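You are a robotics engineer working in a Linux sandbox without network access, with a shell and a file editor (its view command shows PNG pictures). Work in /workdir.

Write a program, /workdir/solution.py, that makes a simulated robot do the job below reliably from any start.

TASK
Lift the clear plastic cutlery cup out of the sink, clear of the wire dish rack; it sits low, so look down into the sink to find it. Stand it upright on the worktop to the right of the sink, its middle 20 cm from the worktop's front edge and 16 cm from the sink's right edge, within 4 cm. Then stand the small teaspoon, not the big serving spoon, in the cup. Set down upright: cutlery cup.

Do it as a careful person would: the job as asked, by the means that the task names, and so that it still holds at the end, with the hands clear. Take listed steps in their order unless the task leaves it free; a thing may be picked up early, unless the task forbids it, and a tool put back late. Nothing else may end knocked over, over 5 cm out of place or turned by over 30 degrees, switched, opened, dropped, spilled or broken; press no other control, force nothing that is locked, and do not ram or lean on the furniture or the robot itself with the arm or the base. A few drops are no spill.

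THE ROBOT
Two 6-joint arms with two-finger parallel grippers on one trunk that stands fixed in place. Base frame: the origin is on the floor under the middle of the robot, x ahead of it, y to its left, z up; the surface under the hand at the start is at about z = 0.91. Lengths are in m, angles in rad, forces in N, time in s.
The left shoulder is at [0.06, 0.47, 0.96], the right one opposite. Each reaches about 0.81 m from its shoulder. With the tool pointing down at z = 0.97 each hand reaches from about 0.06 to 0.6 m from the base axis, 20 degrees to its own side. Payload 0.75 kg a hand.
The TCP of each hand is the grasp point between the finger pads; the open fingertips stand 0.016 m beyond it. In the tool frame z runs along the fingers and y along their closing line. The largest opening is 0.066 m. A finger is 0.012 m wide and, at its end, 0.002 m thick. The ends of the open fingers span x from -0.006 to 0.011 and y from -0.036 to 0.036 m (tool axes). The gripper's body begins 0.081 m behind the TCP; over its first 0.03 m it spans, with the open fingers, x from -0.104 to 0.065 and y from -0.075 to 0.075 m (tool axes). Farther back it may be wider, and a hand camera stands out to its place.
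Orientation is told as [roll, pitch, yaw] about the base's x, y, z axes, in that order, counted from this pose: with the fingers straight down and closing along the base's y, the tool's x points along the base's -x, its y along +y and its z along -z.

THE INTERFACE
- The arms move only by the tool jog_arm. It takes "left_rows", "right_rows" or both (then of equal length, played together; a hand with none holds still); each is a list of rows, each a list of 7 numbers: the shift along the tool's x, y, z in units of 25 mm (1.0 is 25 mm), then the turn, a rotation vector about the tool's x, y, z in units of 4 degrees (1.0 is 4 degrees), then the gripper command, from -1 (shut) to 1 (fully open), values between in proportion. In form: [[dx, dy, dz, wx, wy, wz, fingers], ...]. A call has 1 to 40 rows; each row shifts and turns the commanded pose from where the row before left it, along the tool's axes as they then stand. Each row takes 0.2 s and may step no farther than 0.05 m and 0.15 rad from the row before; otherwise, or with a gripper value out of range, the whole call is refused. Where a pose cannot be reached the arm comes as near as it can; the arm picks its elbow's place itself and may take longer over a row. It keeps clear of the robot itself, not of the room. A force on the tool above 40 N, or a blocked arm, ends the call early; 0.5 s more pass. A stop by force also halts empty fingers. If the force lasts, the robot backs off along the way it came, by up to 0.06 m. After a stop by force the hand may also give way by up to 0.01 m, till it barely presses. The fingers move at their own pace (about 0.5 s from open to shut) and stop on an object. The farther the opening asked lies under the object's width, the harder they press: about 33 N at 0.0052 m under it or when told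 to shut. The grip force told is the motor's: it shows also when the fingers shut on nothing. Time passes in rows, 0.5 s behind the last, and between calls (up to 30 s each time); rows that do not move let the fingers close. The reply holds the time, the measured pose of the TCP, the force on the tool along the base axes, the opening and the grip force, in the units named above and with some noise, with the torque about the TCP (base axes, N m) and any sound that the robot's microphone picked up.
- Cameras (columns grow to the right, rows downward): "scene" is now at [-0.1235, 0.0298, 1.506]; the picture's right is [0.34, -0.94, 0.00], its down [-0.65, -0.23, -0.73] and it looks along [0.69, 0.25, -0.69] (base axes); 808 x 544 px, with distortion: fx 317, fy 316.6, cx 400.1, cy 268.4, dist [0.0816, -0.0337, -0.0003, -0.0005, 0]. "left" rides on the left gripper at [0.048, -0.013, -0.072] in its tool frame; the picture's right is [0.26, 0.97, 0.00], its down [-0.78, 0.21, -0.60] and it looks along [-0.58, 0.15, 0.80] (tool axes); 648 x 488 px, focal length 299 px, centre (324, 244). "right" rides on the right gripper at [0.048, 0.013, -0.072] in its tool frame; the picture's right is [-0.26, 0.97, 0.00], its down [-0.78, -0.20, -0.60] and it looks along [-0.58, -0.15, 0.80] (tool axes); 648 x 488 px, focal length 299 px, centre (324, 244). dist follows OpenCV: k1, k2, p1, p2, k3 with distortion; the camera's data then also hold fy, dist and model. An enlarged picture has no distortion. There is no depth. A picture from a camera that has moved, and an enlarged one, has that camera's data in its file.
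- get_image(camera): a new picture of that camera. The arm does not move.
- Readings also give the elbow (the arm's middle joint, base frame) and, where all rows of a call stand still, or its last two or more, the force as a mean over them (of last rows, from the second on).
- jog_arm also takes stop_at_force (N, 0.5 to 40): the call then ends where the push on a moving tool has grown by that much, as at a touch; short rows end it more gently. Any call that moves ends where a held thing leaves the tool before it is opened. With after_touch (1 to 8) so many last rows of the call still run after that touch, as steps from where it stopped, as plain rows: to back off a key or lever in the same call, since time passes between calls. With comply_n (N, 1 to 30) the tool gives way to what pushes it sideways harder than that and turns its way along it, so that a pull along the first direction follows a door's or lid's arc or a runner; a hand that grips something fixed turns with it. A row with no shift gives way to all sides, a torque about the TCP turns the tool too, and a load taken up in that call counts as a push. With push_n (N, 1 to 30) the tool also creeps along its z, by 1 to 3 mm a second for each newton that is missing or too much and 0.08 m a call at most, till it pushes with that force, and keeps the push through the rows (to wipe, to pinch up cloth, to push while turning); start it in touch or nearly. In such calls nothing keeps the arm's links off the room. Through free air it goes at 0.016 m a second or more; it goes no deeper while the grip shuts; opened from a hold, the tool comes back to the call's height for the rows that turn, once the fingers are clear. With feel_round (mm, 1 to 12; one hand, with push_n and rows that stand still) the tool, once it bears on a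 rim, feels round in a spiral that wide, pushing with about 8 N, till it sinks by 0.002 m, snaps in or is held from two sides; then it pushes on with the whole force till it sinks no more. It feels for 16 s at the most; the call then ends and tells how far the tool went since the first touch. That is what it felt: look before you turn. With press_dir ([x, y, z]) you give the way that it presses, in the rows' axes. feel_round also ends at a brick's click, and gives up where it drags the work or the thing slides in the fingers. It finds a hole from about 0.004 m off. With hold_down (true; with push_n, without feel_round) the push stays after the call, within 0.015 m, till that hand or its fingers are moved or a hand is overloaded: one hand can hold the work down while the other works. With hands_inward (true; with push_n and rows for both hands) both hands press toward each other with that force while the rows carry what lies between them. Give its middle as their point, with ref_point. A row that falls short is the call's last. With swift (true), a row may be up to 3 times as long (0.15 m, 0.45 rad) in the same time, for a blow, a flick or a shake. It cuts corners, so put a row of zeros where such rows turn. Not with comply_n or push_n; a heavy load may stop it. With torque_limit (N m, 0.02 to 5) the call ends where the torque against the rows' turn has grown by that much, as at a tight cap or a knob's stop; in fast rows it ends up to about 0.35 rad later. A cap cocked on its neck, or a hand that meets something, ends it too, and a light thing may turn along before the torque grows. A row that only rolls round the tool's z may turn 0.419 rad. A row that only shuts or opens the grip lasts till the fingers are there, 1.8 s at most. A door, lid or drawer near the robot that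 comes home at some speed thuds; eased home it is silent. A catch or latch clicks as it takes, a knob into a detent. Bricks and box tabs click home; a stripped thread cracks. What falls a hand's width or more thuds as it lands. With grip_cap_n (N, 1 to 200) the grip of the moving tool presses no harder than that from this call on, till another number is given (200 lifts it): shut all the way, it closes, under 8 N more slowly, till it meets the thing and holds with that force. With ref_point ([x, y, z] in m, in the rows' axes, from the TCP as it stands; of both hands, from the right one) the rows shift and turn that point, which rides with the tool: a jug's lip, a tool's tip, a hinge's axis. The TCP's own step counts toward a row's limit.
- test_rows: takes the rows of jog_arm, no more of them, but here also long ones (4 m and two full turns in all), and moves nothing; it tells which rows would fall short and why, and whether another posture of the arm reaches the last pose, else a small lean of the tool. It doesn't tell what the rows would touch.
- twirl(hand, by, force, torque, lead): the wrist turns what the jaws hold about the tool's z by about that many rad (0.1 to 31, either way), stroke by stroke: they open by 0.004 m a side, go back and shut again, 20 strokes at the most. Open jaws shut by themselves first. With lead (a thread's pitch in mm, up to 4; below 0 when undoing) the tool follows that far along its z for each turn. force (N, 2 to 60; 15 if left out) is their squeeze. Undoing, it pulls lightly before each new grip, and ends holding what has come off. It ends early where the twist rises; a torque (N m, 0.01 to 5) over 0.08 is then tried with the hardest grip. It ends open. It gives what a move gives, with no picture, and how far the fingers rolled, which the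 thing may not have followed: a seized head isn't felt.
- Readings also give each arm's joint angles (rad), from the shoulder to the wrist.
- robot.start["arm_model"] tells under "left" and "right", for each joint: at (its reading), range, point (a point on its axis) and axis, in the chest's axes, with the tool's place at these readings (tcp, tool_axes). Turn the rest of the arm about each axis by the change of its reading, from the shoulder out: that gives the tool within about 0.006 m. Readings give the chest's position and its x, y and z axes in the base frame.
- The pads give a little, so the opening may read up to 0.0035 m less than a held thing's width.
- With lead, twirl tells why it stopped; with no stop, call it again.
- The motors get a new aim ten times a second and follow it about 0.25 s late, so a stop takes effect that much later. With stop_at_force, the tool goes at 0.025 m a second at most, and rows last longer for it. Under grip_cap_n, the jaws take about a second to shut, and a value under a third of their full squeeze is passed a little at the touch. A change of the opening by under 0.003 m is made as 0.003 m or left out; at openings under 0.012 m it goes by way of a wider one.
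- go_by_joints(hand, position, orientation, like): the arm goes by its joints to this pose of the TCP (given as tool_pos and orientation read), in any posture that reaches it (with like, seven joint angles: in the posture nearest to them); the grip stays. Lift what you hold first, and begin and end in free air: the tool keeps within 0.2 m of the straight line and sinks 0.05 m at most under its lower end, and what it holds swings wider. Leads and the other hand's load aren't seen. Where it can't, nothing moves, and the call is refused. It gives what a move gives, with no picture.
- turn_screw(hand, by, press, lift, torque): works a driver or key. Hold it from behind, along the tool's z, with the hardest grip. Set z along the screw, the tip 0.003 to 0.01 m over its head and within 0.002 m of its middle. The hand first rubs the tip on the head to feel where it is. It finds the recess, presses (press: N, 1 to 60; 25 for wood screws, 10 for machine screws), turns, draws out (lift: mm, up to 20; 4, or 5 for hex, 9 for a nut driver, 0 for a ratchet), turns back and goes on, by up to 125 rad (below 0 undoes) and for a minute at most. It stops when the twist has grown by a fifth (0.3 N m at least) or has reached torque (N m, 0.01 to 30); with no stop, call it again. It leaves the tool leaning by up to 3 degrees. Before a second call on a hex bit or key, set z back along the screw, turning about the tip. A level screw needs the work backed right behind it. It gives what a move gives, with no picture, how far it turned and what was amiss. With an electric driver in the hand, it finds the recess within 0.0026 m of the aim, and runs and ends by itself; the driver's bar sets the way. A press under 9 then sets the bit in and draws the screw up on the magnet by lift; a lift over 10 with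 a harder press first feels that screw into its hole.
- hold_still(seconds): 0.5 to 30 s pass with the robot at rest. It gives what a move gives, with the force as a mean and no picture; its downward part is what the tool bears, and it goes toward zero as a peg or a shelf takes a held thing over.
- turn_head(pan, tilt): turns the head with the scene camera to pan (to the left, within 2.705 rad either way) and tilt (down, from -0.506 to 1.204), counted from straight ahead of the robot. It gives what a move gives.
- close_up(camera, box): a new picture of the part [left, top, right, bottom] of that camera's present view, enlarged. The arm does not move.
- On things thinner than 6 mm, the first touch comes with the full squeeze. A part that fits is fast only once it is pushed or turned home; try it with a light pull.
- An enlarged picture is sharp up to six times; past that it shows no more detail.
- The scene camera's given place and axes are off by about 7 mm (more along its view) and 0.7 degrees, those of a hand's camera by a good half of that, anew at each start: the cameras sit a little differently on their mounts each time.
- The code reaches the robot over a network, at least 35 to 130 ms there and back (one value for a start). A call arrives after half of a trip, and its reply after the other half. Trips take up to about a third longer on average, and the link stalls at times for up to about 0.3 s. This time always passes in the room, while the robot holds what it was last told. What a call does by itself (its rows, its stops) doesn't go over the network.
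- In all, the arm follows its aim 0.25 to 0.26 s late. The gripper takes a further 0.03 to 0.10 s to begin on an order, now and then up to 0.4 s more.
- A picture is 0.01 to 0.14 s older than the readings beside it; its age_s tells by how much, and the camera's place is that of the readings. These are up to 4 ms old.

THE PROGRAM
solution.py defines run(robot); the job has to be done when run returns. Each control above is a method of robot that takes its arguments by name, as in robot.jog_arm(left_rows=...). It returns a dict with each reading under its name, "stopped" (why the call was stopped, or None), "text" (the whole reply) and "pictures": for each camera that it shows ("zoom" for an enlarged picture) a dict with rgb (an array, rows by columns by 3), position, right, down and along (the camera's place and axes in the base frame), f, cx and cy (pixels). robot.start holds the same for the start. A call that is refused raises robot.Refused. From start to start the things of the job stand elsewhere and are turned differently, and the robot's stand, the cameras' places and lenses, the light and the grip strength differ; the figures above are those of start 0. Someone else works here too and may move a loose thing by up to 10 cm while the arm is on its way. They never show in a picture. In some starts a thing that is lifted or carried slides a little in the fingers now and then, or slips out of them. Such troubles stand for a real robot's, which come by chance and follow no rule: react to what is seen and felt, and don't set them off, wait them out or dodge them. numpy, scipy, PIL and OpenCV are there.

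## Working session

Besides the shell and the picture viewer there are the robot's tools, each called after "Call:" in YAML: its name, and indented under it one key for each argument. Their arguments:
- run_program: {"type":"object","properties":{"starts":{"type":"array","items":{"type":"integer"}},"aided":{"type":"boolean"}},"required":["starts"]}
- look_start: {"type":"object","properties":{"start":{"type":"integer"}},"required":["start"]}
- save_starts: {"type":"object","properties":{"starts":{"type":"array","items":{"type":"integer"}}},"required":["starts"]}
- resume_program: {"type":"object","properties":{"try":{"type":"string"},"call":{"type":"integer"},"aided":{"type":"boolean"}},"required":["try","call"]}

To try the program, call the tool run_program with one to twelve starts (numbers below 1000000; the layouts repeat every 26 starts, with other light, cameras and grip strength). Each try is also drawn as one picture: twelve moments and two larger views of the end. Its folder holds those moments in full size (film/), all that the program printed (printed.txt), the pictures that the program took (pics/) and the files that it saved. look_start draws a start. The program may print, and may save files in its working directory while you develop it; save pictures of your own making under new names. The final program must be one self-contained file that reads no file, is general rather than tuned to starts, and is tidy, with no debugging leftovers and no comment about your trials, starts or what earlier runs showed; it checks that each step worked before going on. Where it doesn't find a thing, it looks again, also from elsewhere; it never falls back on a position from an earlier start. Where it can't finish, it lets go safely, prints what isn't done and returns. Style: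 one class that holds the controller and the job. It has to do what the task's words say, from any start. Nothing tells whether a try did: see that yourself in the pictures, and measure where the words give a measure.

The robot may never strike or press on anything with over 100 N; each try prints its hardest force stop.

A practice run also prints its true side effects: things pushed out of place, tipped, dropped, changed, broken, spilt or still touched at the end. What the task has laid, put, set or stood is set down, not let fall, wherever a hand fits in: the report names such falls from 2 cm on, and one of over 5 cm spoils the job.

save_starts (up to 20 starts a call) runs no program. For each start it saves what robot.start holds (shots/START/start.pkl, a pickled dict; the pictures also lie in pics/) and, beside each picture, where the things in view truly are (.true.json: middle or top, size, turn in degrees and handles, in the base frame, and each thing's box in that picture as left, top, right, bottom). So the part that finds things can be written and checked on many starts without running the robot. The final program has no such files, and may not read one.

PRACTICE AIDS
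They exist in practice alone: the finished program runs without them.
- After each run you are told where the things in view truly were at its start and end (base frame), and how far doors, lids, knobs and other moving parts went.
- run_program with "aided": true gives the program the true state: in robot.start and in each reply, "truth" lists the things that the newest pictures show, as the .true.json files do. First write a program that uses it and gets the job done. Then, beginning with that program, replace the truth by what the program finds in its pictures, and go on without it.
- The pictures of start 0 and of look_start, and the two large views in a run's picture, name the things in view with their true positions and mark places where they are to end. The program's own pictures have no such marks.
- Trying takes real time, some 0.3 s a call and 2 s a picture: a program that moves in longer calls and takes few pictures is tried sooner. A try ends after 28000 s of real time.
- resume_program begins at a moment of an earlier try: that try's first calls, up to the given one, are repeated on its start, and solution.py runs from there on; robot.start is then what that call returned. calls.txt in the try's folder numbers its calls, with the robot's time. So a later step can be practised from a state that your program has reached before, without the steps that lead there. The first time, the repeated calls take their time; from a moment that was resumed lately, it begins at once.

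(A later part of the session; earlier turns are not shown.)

```bash
cd /workdir && cat final.sh && ./final.sh && python -c "import solution" && wc solution.py && awk 'length>119' solution.py | wc -l && grep -n "log(\|open(" solution.py; ls; ls runs
```

```text
#!/bin/bash
# final build: src without the log lines
cd /workdir; python - <<'PY'
import glob,re
t=''.join(open(f).read() for f in sorted(glob.glob('src/*.py')))
t=re.sub(r'\n\ndef log\(\*words\):\n.*\n','',t)
t=''.join(l for l in t.splitlines(True) if not re.match(r'\s*(if min\(lacking\) > 0: )?log\(',l))
assert not re.search(r'(?<!np\.)\blog\(',t)
open('solution.py','w').write(t)
PY
 1438  8634 73103 solution.py
0
503:    level = blur(np.log(colour.astype(np.float32) + 40), 0.9)
1132:        colours = np.log(cv2.medianBlur(rectify(view, grid)[0].astype(np.uint8), 7)[ring] + 20.0)
ba.pkl
ba.py
base.py
build.sh
d6.pkl
e1.py
e2.py
e3.py
e4.py
e5.py
e6.py
e7.py
ed.py
final.sh
fitk.py
k6.pkl
kin.py
lg.sh
lib.py
mont.py
old
p1.py
p2.py
p3.py
p4.py
p5.py
p6.py
pics
runs
sh.py
shm.py
shots
solution.py
src
st.py
start0
t1.py
t10.py
t11.py
t12.py
t13.py
t14.py
t15.py
t16.py
t17.py
t18.py
t19.py
t2.py
t20.py
t21.py
t3.py
t4.py
t5.py
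t6.py
t7.py
t8.py
t9.py
tab.py
tab2.py
tidy1.py
tips.py
v
v.png
vis.py
003_start0
004_start0
004_start13
005_start0
005_start7
006_start10
006_start4
006_start6
007_start3
007_start8
008_start1
008_start10
008_start18
008_start2
008_start23
008_start5
008_start6
008_start9
009_start27
009_start34
009_start36
010_start52
010_start54
010_start55
010_start56
010_start57
010_start58
011_start59
011_start61
011_start63
011_start64
011_start65
011_start66
011_start67
011_start68
012_start69
012_start70
012_start71
012_start72
012_start73
012_start74
012_start75
012_start76
012_start77
012_start79
012_start86
012_start88
013_start112
013_start83
013_start92
013_start94
013_start95
013_start99
014_start131
014_start140
014_start149
014_start158
014_start167
014_start176
015_start260
015_start261
015_start262
015_start263
015_start264
015_start265
015_start266
015_start267
015_start268
015_start269
015_start270
015_start271
016_start272
016_start273
016_start274
016_start275
016_start276
016_start277
016_start278
016_start279
016_start280
016_start281
016_start282
016_start283
017_start282
018_start286
018_start289
018_start292
018_start295
018_start297
018_start300
018_start305
018_start308
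019_start312
019_start313
019_start315
019_start317
019_start318
019_start321
019_start322
019_start328
```

```bash
cd /workdir && sed -n 1,420p solution.py
```

```text
"""Take the cutlery cup out of the sink, stand it on the worktop and stand the teaspoon in it.

Poses are 4 x 4 matrices in the base frame; most helpers also take whole arrays of them.
"""
import itertools
from contextlib import suppress
from types import SimpleNamespace as Record

import cv2
import numpy as np
from scipy import ndimage
from scipy.optimize import least_squares
from scipy.spatial.transform import Rotation

HANDS = ("left", "right")
X, Y, Z = np.eye(3)

# The job: worktop height, and the cup's place from the front edge and from the sink.
TOP = 0.91
FROM_EDGE, FROM_SINK = 0.20, 0.16
BACK_ROW = 0.50  # the hands keep out of the back of the worktop, this far from its edge
WORK_AREA = (-0.14, -0.72), (0.42, 0.10)  # from the sink's front right corner: away, and to the left

# The arms.
TOOL_DOWN = np.diag([-1.0, 1.0, -1.0])
JOINTS = [0, 1, 3, 4, 5, 6]
SAG = np.radians([0.0, 1.2, 0.35, 0.0, 0.0, 0.0])
FRICTION = np.radians([0.17, 0.95, 0.38, 0.15, 0.28, 0.18])
EASY_RANGE = np.array([[-2.0, 2.0], [-1.3, 1.2], [0.65, 2.7], [-2.6, 2.6], [0.2, 2.16], [-3.0, 3.0]])
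OPEN, SHUT = 0.066, 0.0
FINGERTIP = np.array([0.0037, 0.0, 0.016])
TIP_CORNERS = np.array([[x, y, 0.016] for y in (-0.033, 0.033) for x in (0.0085, -0.001)])
FINGERS = np.array([[0.003 + i * x, j * y, z] for x, y, z in ((0.005, 0.021, 0.016), (0.011, 0.034, -0.02),
                    (0.017, 0.048, -0.05)) for i in (-1, 1) for j in (-1, 0, 1)])
BODY = np.array([[x, y, z] for x in (-0.106, -0.05, 0.01, 0.067) for y in (-0.077, -0.026, 0.026, 0.077)
                 for z in (-0.08, -0.125)] + [[0.06, y, -0.062] for y in (-0.03, 0.03)])

# The cup, from the middle of its foot: the hook is on its -y side.
CUP_HEIGHT, CUP_FLOOR, CUP_TAPER = 0.108, 0.006, np.radians(8)

# The teaspoon, from the worktop under its middle: the bowl is toward +x.
SPOON_HALF = 0.07
SPOON_TIP = np.array([SPOON_HALF, 0, 0.009])

# The grey of a comparison of two pictures where they are alike.
UNCHANGED = 180


# ---------------------------------------------------------------- geometry

def require(condition, trouble):
    if not condition:
        raise RuntimeError(trouble)


def norm(v):
    return np.linalg.norm(v, axis=-1)


def unit(v):
    return v / np.maximum(norm(v), 1e-12)[..., None]


def apply(R, v):
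    return np.einsum("...ij,...j->...i", R, v)


def transposed(R):
    return np.swapaxes(R, -1, -2)


def turn(axis, angle):
    """Rotation matrices about a unit axis, for any array of angles."""
    K = np.cross(np.eye(3), axis)
    angle = np.asarray(angle, float)[..., None, None]
    return np.eye(3) + np.sin(angle) * K + (1 - np.cos(angle)) * (K @ K)


def from_rotvec(v):
    return Rotation.from_rotvec(v).as_matrix()


def to_rotvec(R):
    return Rotation.from_matrix(R).as_rotvec()


def heading(v):
    return np.arctan2(v[..., 1], v[..., 0])


def frame(R, p):
    T = np.zeros(np.broadcast_shapes(np.shape(R)[:-2], np.shape(p)[:-1]) + (4, 4))
    T[..., :3, :3], T[..., :3, 3], T[..., 3, 3] = R, p, 1
    return T


def origin(T):
    return T[..., :3, 3]


def axes(T):
    return T[..., :3, :3]


def inverted(T):
    return frame(transposed(axes(T)), -apply(transposed(axes(T)), origin(T)))


def placed(T, points):
    """Points given in the frame T, as the base sees them."""
    return points @ transposed(axes(T)) + (origin(T)[..., None, :] if T.ndim > 2 else origin(T))


def shifted(T, shift):
    return frame(axes(T), origin(T) + shift)


def levelled(T, height):
    """The upright pose with the same place and heading, at the given height."""
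    return frame(turn(Z, heading(axes(T)[:, 0])), [*origin(T)[:2], height])


def backed(T, distance):
    """A tool pose drawn back along its fingers."""
    return shifted(T, -distance * axes(T)[..., 2])


def nudged(T, change):
    """A pose shifted and turned a little in its own axes."""
    return T @ frame(from_rotvec(change[..., 3:]), change[..., :3])


def difference(start, end):
    """Shift and rotation vector from one pose to another, in the first one's axes."""
    step = inverted(start) @ end
    return np.concatenate([origin(step), to_rotvec(axes(step))], -1)


def between(start, end, shares):
    """Poses at the given shares of the straight way from one pose to another."""
    return nudged(start, np.asarray(shares)[:, None] * difference(start, end))


def eased(count):
    """Shares of a way for rows that start and end gently."""
    speed = np.minimum(np.minimum(np.arange(count), np.arange(count)[::-1]) + 1, 3)
    return np.cumsum(speed) / speed.sum()


# -------------------------------------------------------------- kinematics

def read_arm(model, chest):
    """Shoulder, link lengths and joint senses of one arm."""
    points, at = np.array(model["point"]) + chest, model["at"]
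    upper = points[3] - points[1]
    lean = np.arctan2(np.cross(Z, upper) @ model["axis"][1], upper[2])
    return Record(shoulder=points[1], sense=np.sign(model["axis"][0][2]), upper=norm(upper),
                  crank=lean - at[1], fore=norm(points[5] - points[3]),
                  hand=norm(np.array(model["tcp"]) + chest - points[5]))


def elbow_of(arm, q):
    return arm.shoulder + arm.upper * (turn(Z, arm.sense * q[..., 0]) @ turn(Y, q[..., 1] + arm.crank))[..., 2]


def forward(arm, q):
    """Tool pose at the joint angles q."""
    fore = turn(Z, arm.sense * q[..., 0]) @ turn(Y, q[..., 1] + q[..., 2])
    R = fore @ turn(Z, arm.sense * q[..., 3]) @ turn(Y, q[..., 4]) @ turn(Z, arm.sense * q[..., 5])
    return frame(R, elbow_of(arm, q) + arm.fore * fore[..., 2] + arm.hand * R[..., 2])


def inverse(arm, T):
    """Joint angles for a tool pose, with the elbow up; NaN out of reach."""
    w = origin(backed(T, arm.hand)) - arm.shoulder
    d = norm(w)
    with np.errstate(invalid="ignore"):
        lift = np.arccos((arm.upper ** 2 + d ** 2 - arm.fore ** 2) / (2 * arm.upper * d))
        drop = np.arccos((arm.fore ** 2 + d ** 2 - arm.upper ** 2) / (2 * arm.fore * d))
    slope = np.arccos(w[..., 2] / d)
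    shoulder = slope - lift - arm.crank
    W = transposed(turn(Z, heading(w)) @ turn(Y, slope + drop)) @ axes(T)
    roll = heading(W[..., 2])
    V = turn(Z, -roll) @ W
    return np.stack([arm.sense * heading(w), shoulder, slope + drop - shoulder, arm.sense * roll,
                     np.arctan2(V[..., 0, 2], V[..., 2, 2]),
                     arm.sense * np.arctan2(V[..., 1, 0], V[..., 1, 1])], -1)


def slack(q):
    """Least angle that the joints have left before a limit, full stretch or a straight wrist."""
    return np.nan_to_num(np.minimum(q - EASY_RANGE[:, 0], EASY_RANGE[:, 1] - q).min(-1), nan=-1.0)


def gap(beside, above):
    """Signed distance to an upright prism, from the distances beside it and above it."""
    return np.where((beside > 0) & (above > 0), np.hypot(beside, above), np.maximum(beside, above))


# ----------------------------------------------------------------- cameras

def make_view(picture, camera, q):
    """A picture with its camera's pose as told; calibration corrects `pose` later."""
    R = from_rotvec(to_rotvec(np.array([picture["right"], picture["down"], picture["along"]]).T))
    told = frame(R, np.array(picture["position"], float))
    return Record(camera=camera, q=q, rgb=np.asarray(picture["rgb"]), dist=picture.get("dist"),
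                  f=np.array([picture["f"], picture.get("fy") or picture["f"]]),
                  centre=np.array([picture["cx"], picture["cy"]]) - 0.5, told=told, pose=told)


def altered(view, **fields):
    return Record(**{**vars(view), **fields})


def project(view, points):
    """Pixels of base-frame points."""
    local = (points - origin(view.pose)) @ axes(view.pose)
    n = local[..., :2] / np.maximum(local[..., 2:], 1e-4)
    if view.dist is not None:
        r2 = np.minimum((n ** 2).sum(-1, keepdims=True), 2.6)
        n = n * (1 + r2 * (view.dist[0] + r2 * (view.dist[1] + r2 * view.dist[4])))
    return n * view.f + view.centre


def in_picture(view, pixels, border=1):
    return ((pixels >= border) & (pixels <= np.array(view.rgb.shape[1::-1]) - 1 - border)).all(-1)


def sample(image, pixels):
    """Bilinear image values at an array of pixels."""
    flat = np.clip(pixels, -1e4, 1e4).reshape(-1, 2).astype(np.float32)
    padded = np.pad(flat, ((0, -len(flat) % 1024), (0, 0))).reshape(-1, 1024, 2)
    values = cv2.remap(image, padded, None, cv2.INTER_LINEAR, borderMode=cv2.BORDER_REPLICATE)
    return values.reshape(-1, *image.shape[2:])[:len(flat)].reshape(pixels.shape[:-1] + image.shape[2:])


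def plane_grid(T, low, high, step):
    """Points of a rectangle that spans low..high along the first two axes of the frame T."""
    a, b = np.meshgrid(np.arange(low[0], high[0], step), np.arange(low[1], high[1], step), indexing="ij")
    return placed(T, np.stack([a, b, 0 * a], -1))


def rectify(view, grid):
    """The picture as seen on a grid of points, and which of them it covers."""
    pixels = project(view, grid)
    return sample(view.rgb, pixels).astype(np.float32), in_picture(view, pixels)


def on_plane(eye, rays, height):
    return eye + rays * ((height - eye[..., 2:]) / rays[..., 2:])


def blur(image, sigma):
    return cv2.GaussianBlur(image, (0, 0), sigma)


def masked_blur(image, mask, sigma):
    weight = mask.astype(np.float32).reshape(mask.shape + (1,) * (image.ndim - 2))
    return blur(image * weight, sigma) / (blur(weight, sigma).reshape(weight.shape) + 1e-6)


# ------------------------------------------------------------- the worktop

def find_sink_corner(view):
    """Frame at the sink's front right corner: bright worktop outside, dark basin inside."""
    step, length, band = 0.005, 56, 8
    kernel = np.zeros((length + band, length + band), np.float32)
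    kernel[:band, band:] = kernel[band:, :band] = 1
    kernel[band:2 * band, band:] = kernel[band:, band:2 * band] = -1
    best, corner = 0.6, None
    for yaw in np.radians(np.arange(-15, 16, 2.5)):
        grid = plane_grid(frame(turn(Z, yaw), TOP * Z), (0.15, -0.6), (1.0, 1.0), step)
        colour, seen = rectify(view, grid)
        score = cv2.matchTemplate(colour.mean(-1), kernel, cv2.TM_CCOEFF_NORMED, mask=np.abs(kernel))
        contrast = cv2.matchTemplate(colour.mean(-1), kernel, cv2.TM_CCORR) / (kernel > 0).sum()
        score = np.where((contrast > 25) & seen[band:1 - length, band:1 - length], np.nan_to_num(score), 0)
        i, j = np.unravel_index(score.argmax(), score.shape)
        if score[i, j] > best:
            best, corner = score[i, j], frame(turn(Z, yaw), grid[i + band, j + band])
    return corner


def find_border(view, start, along, bright, span, reach):
    """A point on a straight border whose bright side lies toward `bright`, and its direction."""
    plane = frame(np.array([along, bright, Z]).T, start)
    grid = plane_grid(plane, (span[0], reach[0]), (span[1], reach[1]), 0.001)
    colour, seen = rectify(view, grid)
    grey = cv2.GaussianBlur(colour.mean(-1), (0, 0), sigmaX=1.0, sigmaY=3.0)
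    inside = ndimage.minimum_filter1d(grey, 24, axis=1)
    rise = np.zeros_like(grey)
    rise[:, 2:-15] = np.minimum(grey[:, 4:-13], inside[:, 17:]) - grey[:, :-17]
    rise *= ndimage.minimum_filter1d(seen, 30, axis=1)
    rows = np.arange(0, len(grid), 4)
    rows = rows[rise[rows].max(1) > 20]
    if len(rows) < 12:
        return None
    points = grid[rows, rise[rows].argmax(1)]
    pairs = np.random.default_rng(0).integers(len(points), size=(300, 2))
    ways = unit(points[pairs[:, 0]] - points[pairs[:, 1]])
    close = norm(np.cross(points - points[pairs[:, :1]], ways[:, None])) < 0.002
    close &= (np.abs(ways @ along) > 0.997)[:, None]
    chosen = points[close[close.sum(1).argmax()]]
    if len(chosen) < 12:
        return None
    way = np.linalg.svd(chosen - chosen.mean(0))[2][0]
    return Record(point=chosen.mean(0), way=way * np.sign(way @ along), support=len(chosen))


def find_things(view, grid):
    """Cells of a 2 mm grid that differ from the worktop by more than its specks and shadows do."""
    colour, seen = rectify(view, grid)
    colour = cv2.medianBlur(colour.astype(np.uint8), 7).astype(np.float32) + 8
    plain = np.median(colour[seen], 0)
    shade = colour / plain
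    tint = norm(shade / shade.mean(-1, keepdims=True) - 1)
    return ndimage.binary_opening(seen & ((tint > 0.17) | (shade.mean(-1) < 0.4)), np.ones((9, 9)))


# -------------------------------------------------------- self-calibration

def speckles(view, grid, allowed):
    """Features of the worktop's pattern: their camera rays and descriptors."""
    colour, seen = rectify(view, grid)
    grey, eye = colour.mean(-1), origin(view.pose)
    fineness = norm(grid - eye) ** 1.5 / np.sqrt(eye[2] - TOP) / view.f[0]
    usable = seen & allowed & (fineness < 0.002)
    if usable.sum() < 3000:
        return None
    usable &= ndimage.minimum_filter(blur(grey, 2.0) > 0.55 * np.percentile(grey[usable], 80), 11)
    detail = masked_blur(grey, usable, 0.7) - masked_blur(grey, usable, 6.0)
    detail /= np.sqrt(masked_blur(detail ** 2, usable, 25.0)) + 0.7
    image = np.clip(128 + 32 * detail * usable, 0, 255).astype(np.uint8)
    sift = cv2.SIFT_create(2500)
    places = {(round(k.pt[0], 1), round(k.pt[1], 1)) for k in sift.detect(image, usable.astype(np.uint8))
              if k.size < 9}
    if len(places) < 20:
        return None
    keys, words = sift.compute(image, [cv2.KeyPoint(u, v, 5.0, 0) for u, v in sorted(places)])
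    cells = np.array([k.pt for k in keys])
    points = grid[0, 0] + cells[:, 1:] * (grid[1, 0] - grid[0, 0]) + cells[:, :1] * (grid[0, 1] - grid[0, 0])
    return Record(places=points[:, :2].astype(np.float32), rays=unit((points - eye) @ axes(view.pose)),
                  words=unit(words - words.mean(0)))


def match_speckles(a, b):
    """Rays of two views that meet the same specks of the worktop."""
    if a is None or b is None:
        return None
    alike = a.words @ b.words.T
    for axis in (0, 1):
        alike[np.abs(a.places[:, axis, None] - b.places[:, axis]) > 0.07] = -1
    j = alike.argmax(1)
    i = np.flatnonzero((alike.argmax(0)[j] == np.arange(len(j))) & (alike.max(1) > 0.62))
    if len(i) < 15:
        return None
    _, agree = cv2.findHomography(a.places[i], b.places[j[i]], cv2.RANSAC, 0.001, maxIters=4000)
    if agree is None or agree.sum() < 15:
        return None
    i = i[agree[:, 0] > 0]
    i = i[np.linspace(0, len(i) - 1, min(len(i), 30)).astype(int)]
    return a.rays[i], b.rays[j[i]]


def fingertip_corners(view):
    """Pixels of the four corners of the open fingertips, in the order of TIP_CORNERS."""
    grey = cv2.cvtColor(view.rgb, cv2.COLOR_RGB2GRAY)
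    mirrored = view.camera == "left"
    grey = grey[:, ::-1] if mirrored else grey
    corners = []
    for (u0, u1, v0, v1), ways in (((150, 290, 160, 270), (-77, -10)), ((380, 520, 115, 225), (-132, 165))):
        patch = cv2.resize(grey[v0:v1, u0:u1], None, fx=3, fy=3, interpolation=cv2.INTER_CUBIC)
        dark = cv2.threshold(patch, 0, 1, cv2.THRESH_BINARY_INV | cv2.THRESH_OTSU)[1]
        labels, _ = ndimage.label(dark)
        v, u = np.nonzero(labels == np.bincount(labels[dark > 0], minlength=1).argmax())
        for way in np.radians(ways):
            out = u * np.cos(way) + v * np.sin(way)
            tip = out > out.max() - 1
            corners.append([(u[tip].mean() - 1) / 3 + u0, (v[tip].mean() - 1) / 3 + v0])
    corners = np.array(corners)
    if mirrored:
        corners = corners[[2, 3, 0, 1]] * [-1, 1] + [grey.shape[1] - 1, 0]
    return corners


def mount_shift(view, tool):
    """How far a hand camera sits off its told place, from the open fingertips; None if unclear."""
    seen, tips = fingertip_corners(view), placed(tool, TIP_CORNERS)
    best = least_squares(lambda shift: (project(view, tips - axes(view.pose) @ shift) - seen).ravel(), np.zeros(3))
    return best.x if np.abs(best.fun).max() < 2.0 and norm(best.x) < 0.016 else None


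def corrected(view, arms, errors):
    """A camera's true pose, given its arm's six joint offsets and its six mounting errors."""
    error, pose = errors[view.camera], view.told
    if view.camera in arms:
        arm = arms[view.camera]
        pose = forward(arm, view.q + error[:6]) @ inverted(forward(arm, view.q)) @ pose
    return nudged(pose, error[6:])


def solve_errors(views, matches, arms):
    """The errors of arms and cameras under which all views agree on the worktop's specks."""
    cameras = (*HANDS, "scene")
    mean = np.zeros((3, 12))
    spread = np.array([[*np.radians([2, 0.6, 0.6, 4, 1, 4]), *[0.004] * 3, *np.radians([0.4] * 3)]] * 2
                      + [[*[0] * 6, 0.007, 0.007, 0.01, *np.radians([0.7] * 3)]])
    play = np.array([*[0.0007] * 3, *np.radians([0.1] * 3)])
    for k, hand in enumerate(HANDS):
        shifts = [mount_shift(v, forward(arms[hand], v.q)) for v in views if v.camera == hand]
        shifts = [shift for shift in shifts if shift is not None]
        if shifts:
            mean[k, 6:9], spread[k, 6:9] = np.median(shifts, 0), 0.0007
    which = np.concatenate([np.tile(pair, (len(rays[0]), 1)) for pair, rays in matches.items()])
    rays = np.concatenate([np.stack(rays, 1) for rays in matches.values()])

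    def errors_of(x):
        return dict(zip(cameras, mean + spread * x[:36].reshape(3, 12)))

    def residuals(x):
        errors = errors_of(x)
```

```bash
cd /workdir && cp solution.py old/final3.py && sed -n 420,900p solution.py
```

```text
        errors = errors_of(x)
        poses = nudged(np.array([corrected(v, arms, errors) for v in views]), play * x[36:].reshape(-1, 6))[which]
        spots = on_plane(origin(poses), apply(axes(poses), rays), TOP)
        apart = (spots[:, 0, :2] - spots[:, 1, :2]) / (0.002 * norm(norm(spots - origin(poses))))[:, None]
        return np.r_[x, (apart / (1 + apart ** 2 / 4) ** 0.25).ravel()]

    return errors_of(least_squares(residuals, np.zeros(36 + 6 * len(views)), max_nfev=10).x)


# ------------------------------------------------- finding things by edges

def rounded(corners, radii):
    """Outline of a counter-clockwise polygon with rounded corners."""
    corners, points = np.array(corners), []
    for before, corner, after, radius in zip(np.roll(corners, 1, 0), corners, np.roll(corners, -1, 0), radii):
        a, b = unit(corner - before), unit(after - corner)
        bend = np.arccos(a @ b)
        middle = corner + radius / np.cos(bend / 2) * unit(b - a)
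        angles = heading(a) - np.pi / 2 + np.linspace(0, bend, 9)
        points += list(middle + radius * np.stack([np.cos(angles), np.sin(angles)], -1))
    return np.array(points + points[:1])


def outline(*lines):
    """Points, directions and weights from (polyline, heights, spacing, weight as an edge, weight as dark)."""
    points, ways, weights = [], [], []
    for line, height, spacing, *weight in lines:
        line = np.column_stack([line, np.broadcast_to(height, len(line))])
        length = np.r_[0, np.cumsum(norm(np.diff(line, axis=0)))]
        marks = np.linspace(0, length[-1], round(length[-1] / spacing) + 1)
        ends = np.stack([np.interp(marks, length, values) for values in line.T], -1)
        points += list((ends[1:] + ends[:-1]) / 2)
        ways += list(unit(np.diff(ends, axis=0)))
        weights += [weight] * (len(ends) - 1)
    edges, shades = np.array(weights).T
    return Record(points=np.array(points), ways=np.array(ways), edges=edges, shades=shades)


def oval(middle, radii):
    angles = np.linspace(0, 2 * np.pi, 41)
    return middle + np.stack([np.cos(angles), np.sin(angles)], -1) * radii


def cup_shape():
    """Both edges of the rim, the hook, and the holes in the floor."""
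    lines = []
    for inset in (0.0, 0.0029):
        far, near, side, cut = 0.047 - inset, 0.0545 - inset, 0.0487 - inset, 0.0737 - 1.41 * inset
        rim = rounded([(far, -side), (far, side), (-near, side), (-near, near - cut), (side - cut, -side)],
                      np.array([0.013, 0.013, 0.013, 0.028, 0.028]) - inset)
        lines.append((rim, CUP_HEIGHT, 0.004, 1.0, 0))
    hook = [(0.0165, -0.05), (0.0165, -0.067), (-0.0165, -0.067), (-0.0165, -0.05)]
    lines.append((hook, CUP_HEIGHT, 0.0033, 1.5, 0))
    for row, column in itertools.product(range(6), range(7)):
        if row + column > 1:
            lines.append((oval([0.0099 * (row - 2.5), 0.00795 * (column - 3)], 0.0022), CUP_FLOOR, 0.0035, 0.4, 0))
    shape = outline(*lines)
    shape.name, shape.level, shape.middle = "cutlery cup", CUP_HEIGHT, CUP_HEIGHT / 2 * Z
    shape.lowest = np.array([[x, y, 0] for x in (-0.035, 0.035) for y in (-0.035, 0.035)])
    shape.ajar, shape.sure, shape.rocks = 0.036, 0.38, 1
    return shape


def spoon_shape():
    """Handle and bowl, darker than the worktop; a handle longer than a teaspoon's counts against it."""
    x = np.array([-0.069, -0.0675, -0.064, -0.055, -0.04, -0.015, 0.005, 0.016, 0.022])
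    y = np.array([0.0, 0.0029, 0.0042, 0.0043, 0.0038, 0.0028, 0.0021, 0.0019, 0.0022])
    z = np.array([0.004, 0.0035, 0.003, 0.003, 0.0045, 0.0085, 0.012, 0.013, 0.0115])
    lines = [(oval([0.046, 0], np.array([0.0235, 0.0143]) + out), 0.0095, spacing, edge, dark)
             for out, spacing, edge, dark in ((0, 0.002, 1, 0), (-0.004, 0.004, 0, 2), (0.007, 0.0063, 0, -2))]
    lines += [(np.stack([x, 0 * y], -1), z, 0.003, 0, 3), ([(-0.1, 0), (-0.076, 0)], 0.004, 0.003, 0, -2)]
    for side in (-1, 1):
        lines.append((np.stack([x, side * y], -1), z, 0.002, 1, 0))
        lines.append((np.stack([x, side * (y + 0.007)], -1), z, 0.006, 0, -2.5))
    shape = outline(*lines)
    shape.name, shape.level, shape.middle = "teaspoon", 0.008, 0.007 * Z
    shape.lowest = np.linspace(-SPOON_HALF, SPOON_HALF + 0.01, 6)[:, None] * X
    shape.ajar, shape.sure, shape.rocks = 0.024, 0.7, 8
    return shape


def edge_field(colour):
    """Edge strength 0..1 as a vector at twice the edge's angle, and the darkness 0..1 of narrow things."""
    level = blur(np.log(colour.astype(np.float32) + 40), 0.9)
    across, down = (cv2.Sobel(level, -1, *order, scale=1 / 8) for order in ((1, 0), (0, 1)))
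    field = np.stack([(down ** 2 - across ** 2).mean(-1), -2 * (across * down).mean(-1)], -1)
    strength = np.sqrt(norm(field))[..., None]
    dark = cv2.morphologyEx(level.mean(-1), cv2.MORPH_BLACKHAT, np.ones((61, 61), np.uint8))
    return np.dstack([field / (strength * (strength + 0.015) + 1e-9), np.minimum(dark / 0.5, 1)])


def doubled(ways):
    ways = unit(ways)
    return np.stack([ways[..., 0] ** 2 - ways[..., 1] ** 2, 2 * ways[..., 0] * ways[..., 1]], -1)


def unhidden(view, pixels):
    return in_picture(view, pixels) & (sample(view.hidden, pixels) == 0)


def search(view, shape, base, low, high, keep, turns=range(0, 360, 4)):
    """Likely upright poses of a shape with its foot on a rectangle of the frame `base`."""
    step, reach = 0.0015, 70
    plane = shifted(base, shape.level * Z)
    grid = plane_grid(plane, np.array(low) - reach * step, np.array(high) + reach * step, step / 2)
    pixels = project(view, grid)
    field = edge_field(sample(view.rgb, pixels)) * cv2.erode(unhidden(view, pixels).astype(np.uint8), None)[..., None]
    field = blur(field, 2.0)[::2, ::2].copy()
    near = np.abs(shape.points[:, 2] - shape.level) < 0.02
    middle = frame(axes(base), grid.mean((0, 1)) - shape.level * Z)
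    eye, found = origin(view.pose), []
    for R in turn(Z, np.radians(turns)):
        points = on_plane(eye, placed(middle, shape.points[near] @ R.T) - eye, plane[2, 3])
        cells = np.rint(placed(inverted(middle), points)[:, :2] / step).astype(int) + reach
        template = np.zeros((2 * reach + 1, 2 * reach + 1, 3), np.float32)
        values = np.column_stack([doubled((shape.ways @ R.T)[:, 1::-1]) * shape.edges[:, None], shape.shades])[near]
        np.add.at(template, tuple(np.clip(cells, 0, 2 * reach).T), values)
        score = cv2.matchTemplate(field, template, cv2.TM_CCORR)
        i, j = np.unravel_index(score.argmax(), score.shape)
        found.append((score[i, j], base @ frame(R, [low[0] + i * step, low[1] + j * step, 0])))
    scores = np.array([score for score, _ in found])
    peaks = np.where(scores == ndimage.maximum_filter1d(scores, 5, mode="wrap"), scores, -np.inf)
    return [found[k][1] for k in np.argsort(-peaks)[:keep]]


def edge_maps(view, point):
    """A view's edge field at 0.5 mm a pixel around a point: sharp, soft and very soft."""
    scale = min(norm(point - origin(view.pose)) / view.f[0] / 0.0005, 1.5)
    image = cv2.resize(view.rgb, None, fx=scale, fy=scale,
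                       interpolation=cv2.INTER_AREA if scale < 1 else cv2.INTER_CUBIC)
    clear = cv2.erode(cv2.resize(1 - view.hidden, image.shape[1::-1]), None, borderValue=0)[..., None]
    field = np.concatenate([edge_field(image) * clear, clear], -1).astype(np.float32)
    return Record(view=view, scale=scale, levels=[field, blur(field, 2.0), blur(field, 5.0)])


def edge_support(maps, shape, poses, level):
    """For each pose, the weight of its edges that the views bear out, and of those they can see."""
    points, ahead = placed(poses, shape.points), placed(poses, shape.points + 0.001 * shape.ways)
    support = visible = 0
    for m in maps:
        pixels = project(m.view, points)
        values = sample(m.levels[level], (pixels + 0.5) * m.scale - 0.5)
        along = (values[..., :2] * doubled(project(m.view, ahead) - pixels)).sum(-1)
        support = support + along @ shape.edges + values[..., 2] @ shape.shades
        visible = visible + values[..., 3] @ shape.edges
    return support / shape.edges.sum(), visible / shape.edges.sum()


def fit(views, shape, guesses, spread, hinge=None):
    """The pose near one of the guesses whose edges the views bear out best.

    `spread` is how far it may be off along and about the axes of `hinge`, a frame on the shape.
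    """
    maps = [edge_maps(view, placed(guesses[0], shape.level * Z)) for view in views]
    hinge = frame(np.eye(3), shape.middle) if hinge is None else hinge
    random, results = np.random.default_rng(0), []
    for guess in guesses:
        mean, scatter = np.zeros(6), np.eye(6)
        for level in (2, 2, 2, 1, 1, 1, 1, 0, 0, 0, 0):
            tries = random.multivariate_normal(mean, scatter, 300)
            poses = nudged(guess @ hinge, tries * spread) @ inverted(hinge)
            support, visible = edge_support(maps, shape, poses, level)
            merit = support - 0.1 * visible - 0.003 * (tries ** 2).sum(1)
            best = tries[np.argsort(-merit)[:24]]
            scatter = 0.3 * scatter + 0.7 * (best - mean).T @ (best - mean) / len(best)
            mean = best.mean(0)
        pose = nudged(guess @ hinge, mean * spread) @ inverted(hinge)
        support, visible = (value[0] for value in edge_support(maps, shape, pose[None], 0))
        results.append(Record(pose=pose, support=support, visible=visible, quality=support / (visible + 0.03)))
    return max(results, key=lambda result: result.support - 0.1 * result.visible)


def arm_outlines(arm, q, opening):
    """Groups of points whose hulls cover the two fingers, the gripper's body and the links."""
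    tool = forward(arm, q)
    sections = (0.007, 0.004, 0.018), (0.014, 0.024, -0.025), (0.024, 0.046, -0.045)
    finger = np.array([[FINGERTIP[0] + i * x, opening / 2 + y, z]
                       for x, out, z in sections for i in (-1, 1) for y in (-0.001, out)])
    cube = np.array(list(itertools.product((-0.04, 0.04), repeat=3)))
    joints = [origin(backed(tool, 0.12)), origin(backed(tool, arm.hand)), elbow_of(arm, q), arm.shoulder]
    links = [np.concatenate([a + cube, b + cube]) for a, b in zip(joints, joints[1:])]
    return [placed(tool, finger), placed(tool, finger * [1, -1, 1]), placed(tool, BODY), *links]


def changes(view, earlier):
    """A view that is plain grey except where it differs from an earlier one of the same scene."""
    ratio = (view.rgb + 20.0) / (earlier.rgb + 20.0)
    grey = (UNCHANGED + 20) * ratio / np.median(ratio, (0, 1)) - 20
    return altered(view, rgb=np.clip(grey, 0, 255).astype(np.uint8))


def covered(view, groups):
    """Mask of the pixels that the hulls of the groups of points cover."""
    mask = np.zeros(view.rgb.shape[:2], np.uint8)
    for points in groups:
        pixels = np.clip(project(view, points), -3e4, 3e4).astype(np.int32)
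        cv2.fillConvexPoly(mask, cv2.convexHull(pixels), 1)
    return mask


# ------------------------------------------------------- grasps and places

def cup_grasps():
    """Pinches of the three walls without the hook, leaning within the wall's plane."""
    grasps, costs, walls = [], [], []
    sides = (0, -0.003, 0.0465), (-90, 0.0, 0.045), (90, 0.014, 0.0525)
    for (wall, middle, out), lean, flip in itertools.product(sides, np.radians(np.arange(-48, 49, 8)), (0, np.pi)):
        face = frame(turn(Z, np.radians(wall)), 0) @ frame(turn(X, -CUP_TAPER), [middle, out, CUP_HEIGHT])
        R = turn(Y, -lean) @ turn(Z, flip) @ TOOL_DOWN
        grasps.append(face @ frame(R, [0.012 * np.sin(lean), 0, -0.02 * np.cos(lean)]))
        costs.append(0.3 * lean ** 2 + 8 * abs(middle))
        walls.append(wall)
    return Record(poses=np.array(grasps), costs=np.array(costs), walls=np.array(walls))


def spoon_grasps():
    """Pinches across the handle with the fingertips on the worktop; only at the neck may they lean sideways."""
    grasps, costs, alongs = [], [], []
    for (along, height), lean, cant, flip in itertools.product(
            ((-0.04, 0.0045), (-0.02, 0.0078), (0.005, 0.012)), np.radians(np.arange(-45, 46, 15)),
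            np.radians([0, -14, 14, -28, 28]), (0, np.pi)):
        if along > 0 or cant == 0:
            R = turn(X, cant) @ turn(Y, -lean) @ turn(Z, flip) @ TOOL_DOWN
            depth = (height - 0.005 * abs(np.sin(lean)) - 0.013 * abs(np.sin(cant))) / -R[2, 2]
            grasps.append(frame(R, [along, 0, height] + R @ (depth * Z - FINGERTIP)))
            costs.append(0.4 * lean ** 2 + 2.0 * abs(cant) + (0.005 - along) * (8 if flip else 5))
            alongs.append(along)
    return Record(poses=np.array(grasps), costs=np.array(costs), alongs=np.array(alongs))


def upright(points, count):
    """Every one of the points with every one of so many headings."""
    headings = turn(Z, np.arange(count) * 2 * np.pi / count)
    return frame(headings, np.reshape(points, (-1, 1, 3))).reshape(-1, 4, 4)


def standing_in(cup):
    """Poses of the spoon with its bowl on the cup's floor and its back leaning across toward the far rim."""
    tips = frame(turn(Y, np.radians(90 - np.array([22, 15, 8]))), [0.01, 0, CUP_FLOOR + 0.002])
    return np.concatenate([cup @ upright(np.zeros(3), 24) @ tip @ frame(np.eye(3), -SPOON_TIP) for tip in tips])


def entering(spoons):
    """The same with the bowl over the rim and the handle swung back toward the hand."""
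    R = turn(Y, np.radians(20))
    return shifted(spoons @ frame(R, SPOON_TIP - R @ SPOON_TIP), (CUP_HEIGHT + 0.035) * Z)


def leaning_in(cup, count):
    """Random poses of a spoon that leans from the cup's floor against its rim."""
    random = np.random.default_rng(0)
    tips = np.column_stack([random.uniform(-0.028, 0.028, (count, 2)), np.full(count, CUP_FLOOR)])
    out = turn(Z, random.uniform(0, 2 * np.pi, count))[..., 0]
    down = unit(tips - 0.044 * out / np.maximum(np.abs(out).max(1, keepdims=True), 0.8) - [-0.004, 0, CUP_HEIGHT])
    R = turn(Z, heading(down)) @ turn(Y, -np.arcsin(down[:, 2])) @ turn(X, random.uniform(0, 2 * np.pi, count))
    return cup @ frame(R, tips) @ frame(np.eye(3), -SPOON_TIP)


def around_cup(cup):
    """Points whose hull holds the cup and the handle of a spoon in it."""
    return placed(cup, np.concatenate([oval(0, radius) @ [X, Y] + height * Z
                                       for radius, height in ((0.045, 0), (0.07, CUP_HEIGHT), (0.07, 0.14))]))


def from_cup(points, cup):
    """Distance from the cup's walls and hook."""
    x, y, z = np.moveaxis(placed(inverted(cup), points), -1, 0)
    wall = np.maximum(np.abs(x + 0.004) - 0.05, np.abs(y) - 0.048) + CUP_TAPER * np.maximum(CUP_HEIGHT - z, 0)
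    hook = np.max([np.abs(x) - 0.017, np.abs(y + 0.058) - 0.01, 0.08 - z], 0)
    return gap(np.minimum(np.abs(wall), hook), z - CUP_HEIGHT)


def from_spoon(points, spoon):
    """Distance from the middle line of a lying spoon."""
    if spoon is None:
        return np.ones(points.shape[:-1])
    x, y, _ = np.moveaxis(placed(inverted(spoon), points), -1, 0)
    return np.hypot(np.maximum(np.abs(x) - SPOON_HALF, 0), y)


# ----------------------------------------------------------------- the job

class CutleryJob:
    """Controller for the two arms, and the job."""

    def __init__(self, robot):
        self.robot = robot
        self.state = robot.start
        self.troubles = RuntimeError, ValueError, robot.Refused
        chest = np.array(robot.start["chest position"])
        self.arms = {h: read_arm(robot.start["arm_model"][h], chest) for h in HANDS}
        self.errors = {camera: np.zeros(12) for camera in (*HANDS, "scene")}
        self.mount = {h: inverted(self.tool(h)) @ make_view(robot.start["pictures"][h], h, None).told for h in HANDS}
        self.leading = {h: np.zeros(6) for h in HANDS}
        self.lead = {h: np.zeros(6) for h in HANDS}
        self.aim = {h: self.joints(h) for h in HANDS}
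        self.opening = {h: OPEN for h in HANDS}
        self.cup_shape, self.spoon_shape = cup_shape(), spoon_shape()
        self.cup_grasps, self.spoon_grasps = cup_grasps(), spoon_grasps()
        self.overview = self.first_look = self.sink = self.edge = self.goal = self.things = None
        self.cup = self.spoon = self.held = self.empty_cup = None
        self.cup_asides, self.delivered = 0, False

    # ------------------------------------------------------------- motion

    def readings(self, hand):
        return np.array(self.state[hand + "_joint angles"])[JOINTS]

    def joints(self, hand):
        return self.readings(hand) + self.errors[hand][:6]

    def tool(self, hand):
        return forward(self.arms[hand], self.joints(hand))

    def follow(self, hand, path):
        """Take the joints along a path, leading each by its sag and friction."""
        side, aim, commands = self.leading[hand], self.joints(hand), []
        for q in path:
            moving = ((q - aim) * side > 0) | (np.abs(q - aim) > 0.002)
            side, aim = np.where(moving, np.sign(q - aim), side), np.where(moving, q, aim)
            commands.append(aim + side * FRICTION - SAG)
        rows = self.rows_for(hand, [self.joints(hand) + self.lead[hand], *commands])
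        self.leading[hand], self.lead[hand], self.aim[hand] = side, side * FRICTION - SAG, aim
        return self.jog(hand, rows)

    def relax(self, hand):
        """Stop pressing on what the last move ran into."""
        rows = self.rows_for(hand, [self.aim[hand] + self.lead[hand], self.joints(hand) - SAG])
        self.leading[hand], self.lead[hand], self.aim[hand] = np.zeros(6), -SAG, self.joints(hand)
        return self.jog(hand, rows)

    def rows_for(self, hand, commands):
        poses, rows = forward(self.arms[hand], np.array(commands) - self.errors[hand][:6]), []
        for start, end in zip(poses, poses[1:]):
            change = difference(start, end)
            count = int(max(norm(change[:3]) / 0.048, norm(change[3:]) / 0.145)) + 1
            parts = between(start, end, np.linspace(0, 1, count + 1))
            rows += list(difference(parts[:-1], parts[1:]) / np.repeat([0.025, np.radians(4)], 3))
        return rows

    def jog(self, hand, rows):
        """Play rows with the fingers as set; False if the robot ended them early."""
        fingers = 2 * self.opening[hand] / OPEN - 1
        for first in range(0, len(rows), 40):
            batch = [[*map(float, row), fingers] for row in rows[first:first + 40]]
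            self.state = self.robot.jog_arm(**{hand + "_rows": batch})
            if self.state["stopped"]:
                self.aim[hand] = self.joints(hand)
                if "now the measured" in self.state["stopped"]:  # the robot has reset its commanded pose
                    self.lead[hand] = np.zeros(6)
                return False
        return True

    def grip(self, hand, opening):
        self.opening[hand] = opening
        self.jog(hand, np.zeros((2, 6)))
        return self.state[hand + "_opening"]

    def shares(self, hand, end, step):
        change = difference(self.tool(hand), end)
        return eased(int(max(norm(change[:3]), 0.25 * norm(change[3:])) / step) + 2)

    def move(self, hand, pose, step=0.02, within=None):
        """Straight move, trimmed afterwards until the TCP is `within` that distance."""
        for _ in range(4 if within else 1):
            path = inverse(self.arms[hand], between(self.tool(hand), pose, self.shares(hand, pose, step)))
            if not self.smooth(hand, path) or not self.follow(hand, path):
                return False
            if within and norm(origin(self.tool(hand)) - origin(pose)) < within:
                break
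        return True

    def smooth(self, hand, path):
        return bool((np.abs(np.diff([self.joints(hand), *path], axis=0)) < 0.6).all())

    def travel(self, hand, pose, step=0.035):
        """Move through free air: straight if that is clear, else by the joints in a rising arc."""
        start, end = self.joints(hand), inverse(self.arms[hand], pose)
        if np.isnan(end).any():
            return False
        paths = [inverse(self.arms[hand], between(self.tool(hand), pose, self.shares(hand, pose, step)))]
        for rise in (0, 0.08, 0.16, 0.3, 0.45, 0.65):
            t = eased(int(max(len(paths[0]), np.abs(end - start).max() / 0.15) + 16 * rise) + 1)[:, None]
            paths.append(start + t * (end - start) - rise * np.minimum(1, 4 * np.minimum(t, 1 - t)) * np.eye(6)[1])
        ends = np.array([start, end])
        if slack(paths[0]).min() < min(0.1, slack(ends).min() - 0.03) or not self.smooth(hand, paths[0]):
            del paths[0]
        room, places = self.clearance(hand, ends, self.cup), origin(forward(self.arms[hand], ends))
        lacking = []
        for path in paths:
            away = norm(origin(forward(self.arms[hand], path))[:, None] - places)
            wanted = np.minimum((room - 0.004 + 0.2 * away).min(1), 0.025)
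            lacking.append(max((wanted - self.clearance(hand, path, self.cup)).max(), 0))
        return min(lacking) < 0.012 and self.follow(hand, paths[np.argmin(lacking)])

    def parking(self, hand):
        shoulder = self.arms[hand].shoulder
        outward = turn(Z, 0.4 * np.sign(shoulder[1]))
        return frame(outward @ TOOL_DOWN, shoulder * [1, 1, 0] + outward @ [0.25, 0, TOP + 0.24])

    def park(self, hand):
        parked = norm(origin(self.tool(hand)) - origin(self.parking(hand))) < 0.03
        return parked or self.travel(hand, self.parking(hand))

    # ----------------------------------------------------------- planning

    def above_worktop(self, points):
        """Distance from the worktop and from the sink's walls."""
        local = placed(inverted(self.sink), points)
        return gap(local[..., :2].min(-1), local[..., 2])

    def from_things(self, points):
        """Distance from what else stands on the worktop."""
        local = placed(inverted(self.sink), points)
        cells = np.clip((local[..., :2] - WORK_AREA[0]) / 0.002, 0, np.array(self.things.shape) - 1).astype(int)
        return np.minimum(gap(self.things[cells[..., 0], cells[..., 1]], local[..., 2] - 0.10),
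                          self.edge + BACK_ROW - local[..., 0])

    def clearance(self, hand, q, cup, touching=False):
        """Least distance of hand, forearm and load from the room; `touching` frees fingertips and load."""
        arm = self.arms[hand]
        tools = forward(arm, q)
        wrist = origin(backed(tools, arm.hand))[:, None]
        links = np.concatenate([wrist + 0.04 * axes(tools)[:, None, :, 2],
                                wrist + np.linspace(0, 0.6, 4)[:, None] * (elbow_of(arm, q)[:, None] - wrist)], 1)
        load = [placed(inverted(self.held.grasp), self.held.shape.lowest)] if self.held and not touching else []
        points = np.concatenate([links, placed(tools, np.concatenate([BODY, *load, FINGERS]))], 1)
        worktop = self.above_worktop(points)
        walls = np.ones_like(worktop) if cup is None else from_cup(points, cup)
        if touching:
            worktop[:, -len(FINGERS):] = walls[:, -len(FINGERS):6 - len(FINGERS)] = 1
        room = np.min([worktop, walls, self.from_things(points)], 0)
        room[:, :links.shape[1]] -= 0.04
        return room.min(1)

    def ease(self, hand, pose_sets, cup, touching=False):
        """How comfortably the arm takes all poses of a set: 1 is ample, 0 and less impossible."""
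        q = inverse(self.arms[hand], np.array(pose_sets))
        score = np.minimum(slack(q).min(0) / 0.3, 1)
        for postures in q:
            able = score > 0
            score[able] = np.minimum(score[able], self.clearance(hand, postures[able], cup, touching) / 0.025)
        return score

    def eases(self, grasps, poses, raised, cup=None):
        """For each hand, the ease of each grasp (columns) on a thing at each pose (rows) and raised from there."""
        tools = np.reshape(poses, (-1, 1, 4, 4)) @ grasps.poses
        ways = [tools, backed(tools, 0.07), np.reshape(raised, (-1, 1, 4, 4)) @ grasps.poses]
        scores = np.array([self.ease(hand, ways, cup, touching=True) for hand in HANDS])
        return np.where(scores > 0, scores / (1 + grasps.costs), -1)

    def viewpoint(self, hand, target, distance, swing=0.0, roam=0.0):
        """A comfortable tool pose from which the hand camera looks down on a point.

        With `roam` it may aim that far beside it, so as to see as much open worktop as it can.
        """
        count, random = 4000, np.random.default_rng(0)
        noise = random.normal(size=(6, count))
        sight = unit(np.array([-0.3, 0.0, 1.0]))
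        yaw = heading(target - self.arms[hand].shoulder) + swing + 0.7 * noise[0]
        R = from_rotvec(random.normal(size=(count, 3)) * [0.3, 0.3, 0]) @ turn(Z, yaw) @ TOOL_DOWN
        aims = target + roam * noise[1:4].T * [1, 1, 0]
        eyes = aims - (distance + 0.04 * noise[4])[:, None] * (R @ sight)
        tools = frame(R, eyes - R @ origin(self.mount[hand]))
        cost = (np.arccos(-(R @ sight)[:, 2]) / 0.3) ** 2 + (noise[[0, 1, 2, 4] if roam else [0, 4]] ** 2).sum(0)
        if roam:
            around = np.array([[x, y, 0.016] for x in (-0.02, 0.004, 0.025) for y in (-0.05, 0, 0.05)])
            spots = on_plane(eyes[:, None], placed(tools, around) - eyes[:, None], TOP)
            u, v, _ = np.moveaxis(placed(inverted(self.sink), spots), -1, 0)
            cost += 2.0 * ((u < self.edge) | (u > 0.35) | ((u > 0) & (v > 0))).sum(1)
        able = self.ease(hand, [tools, shifted(tools, -0.025 * Z)], self.cup)
        cost += 10 * (1 - able)
        return tools[np.where(able > 0.3, cost, np.inf).argmin()] if able.max() > 0.3 else None

    def spots(self, low, high):
        """Free points of the worktop within a rectangle in the sink's frame."""
        points = plane_grid(self.sink, low, high, 0.03).reshape(-1, 3)
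        return points[self.from_things(points) > 0.09]

    @staticmethod
    def best_transfer(picks, puts, targets, final, bonus=0.0):
```

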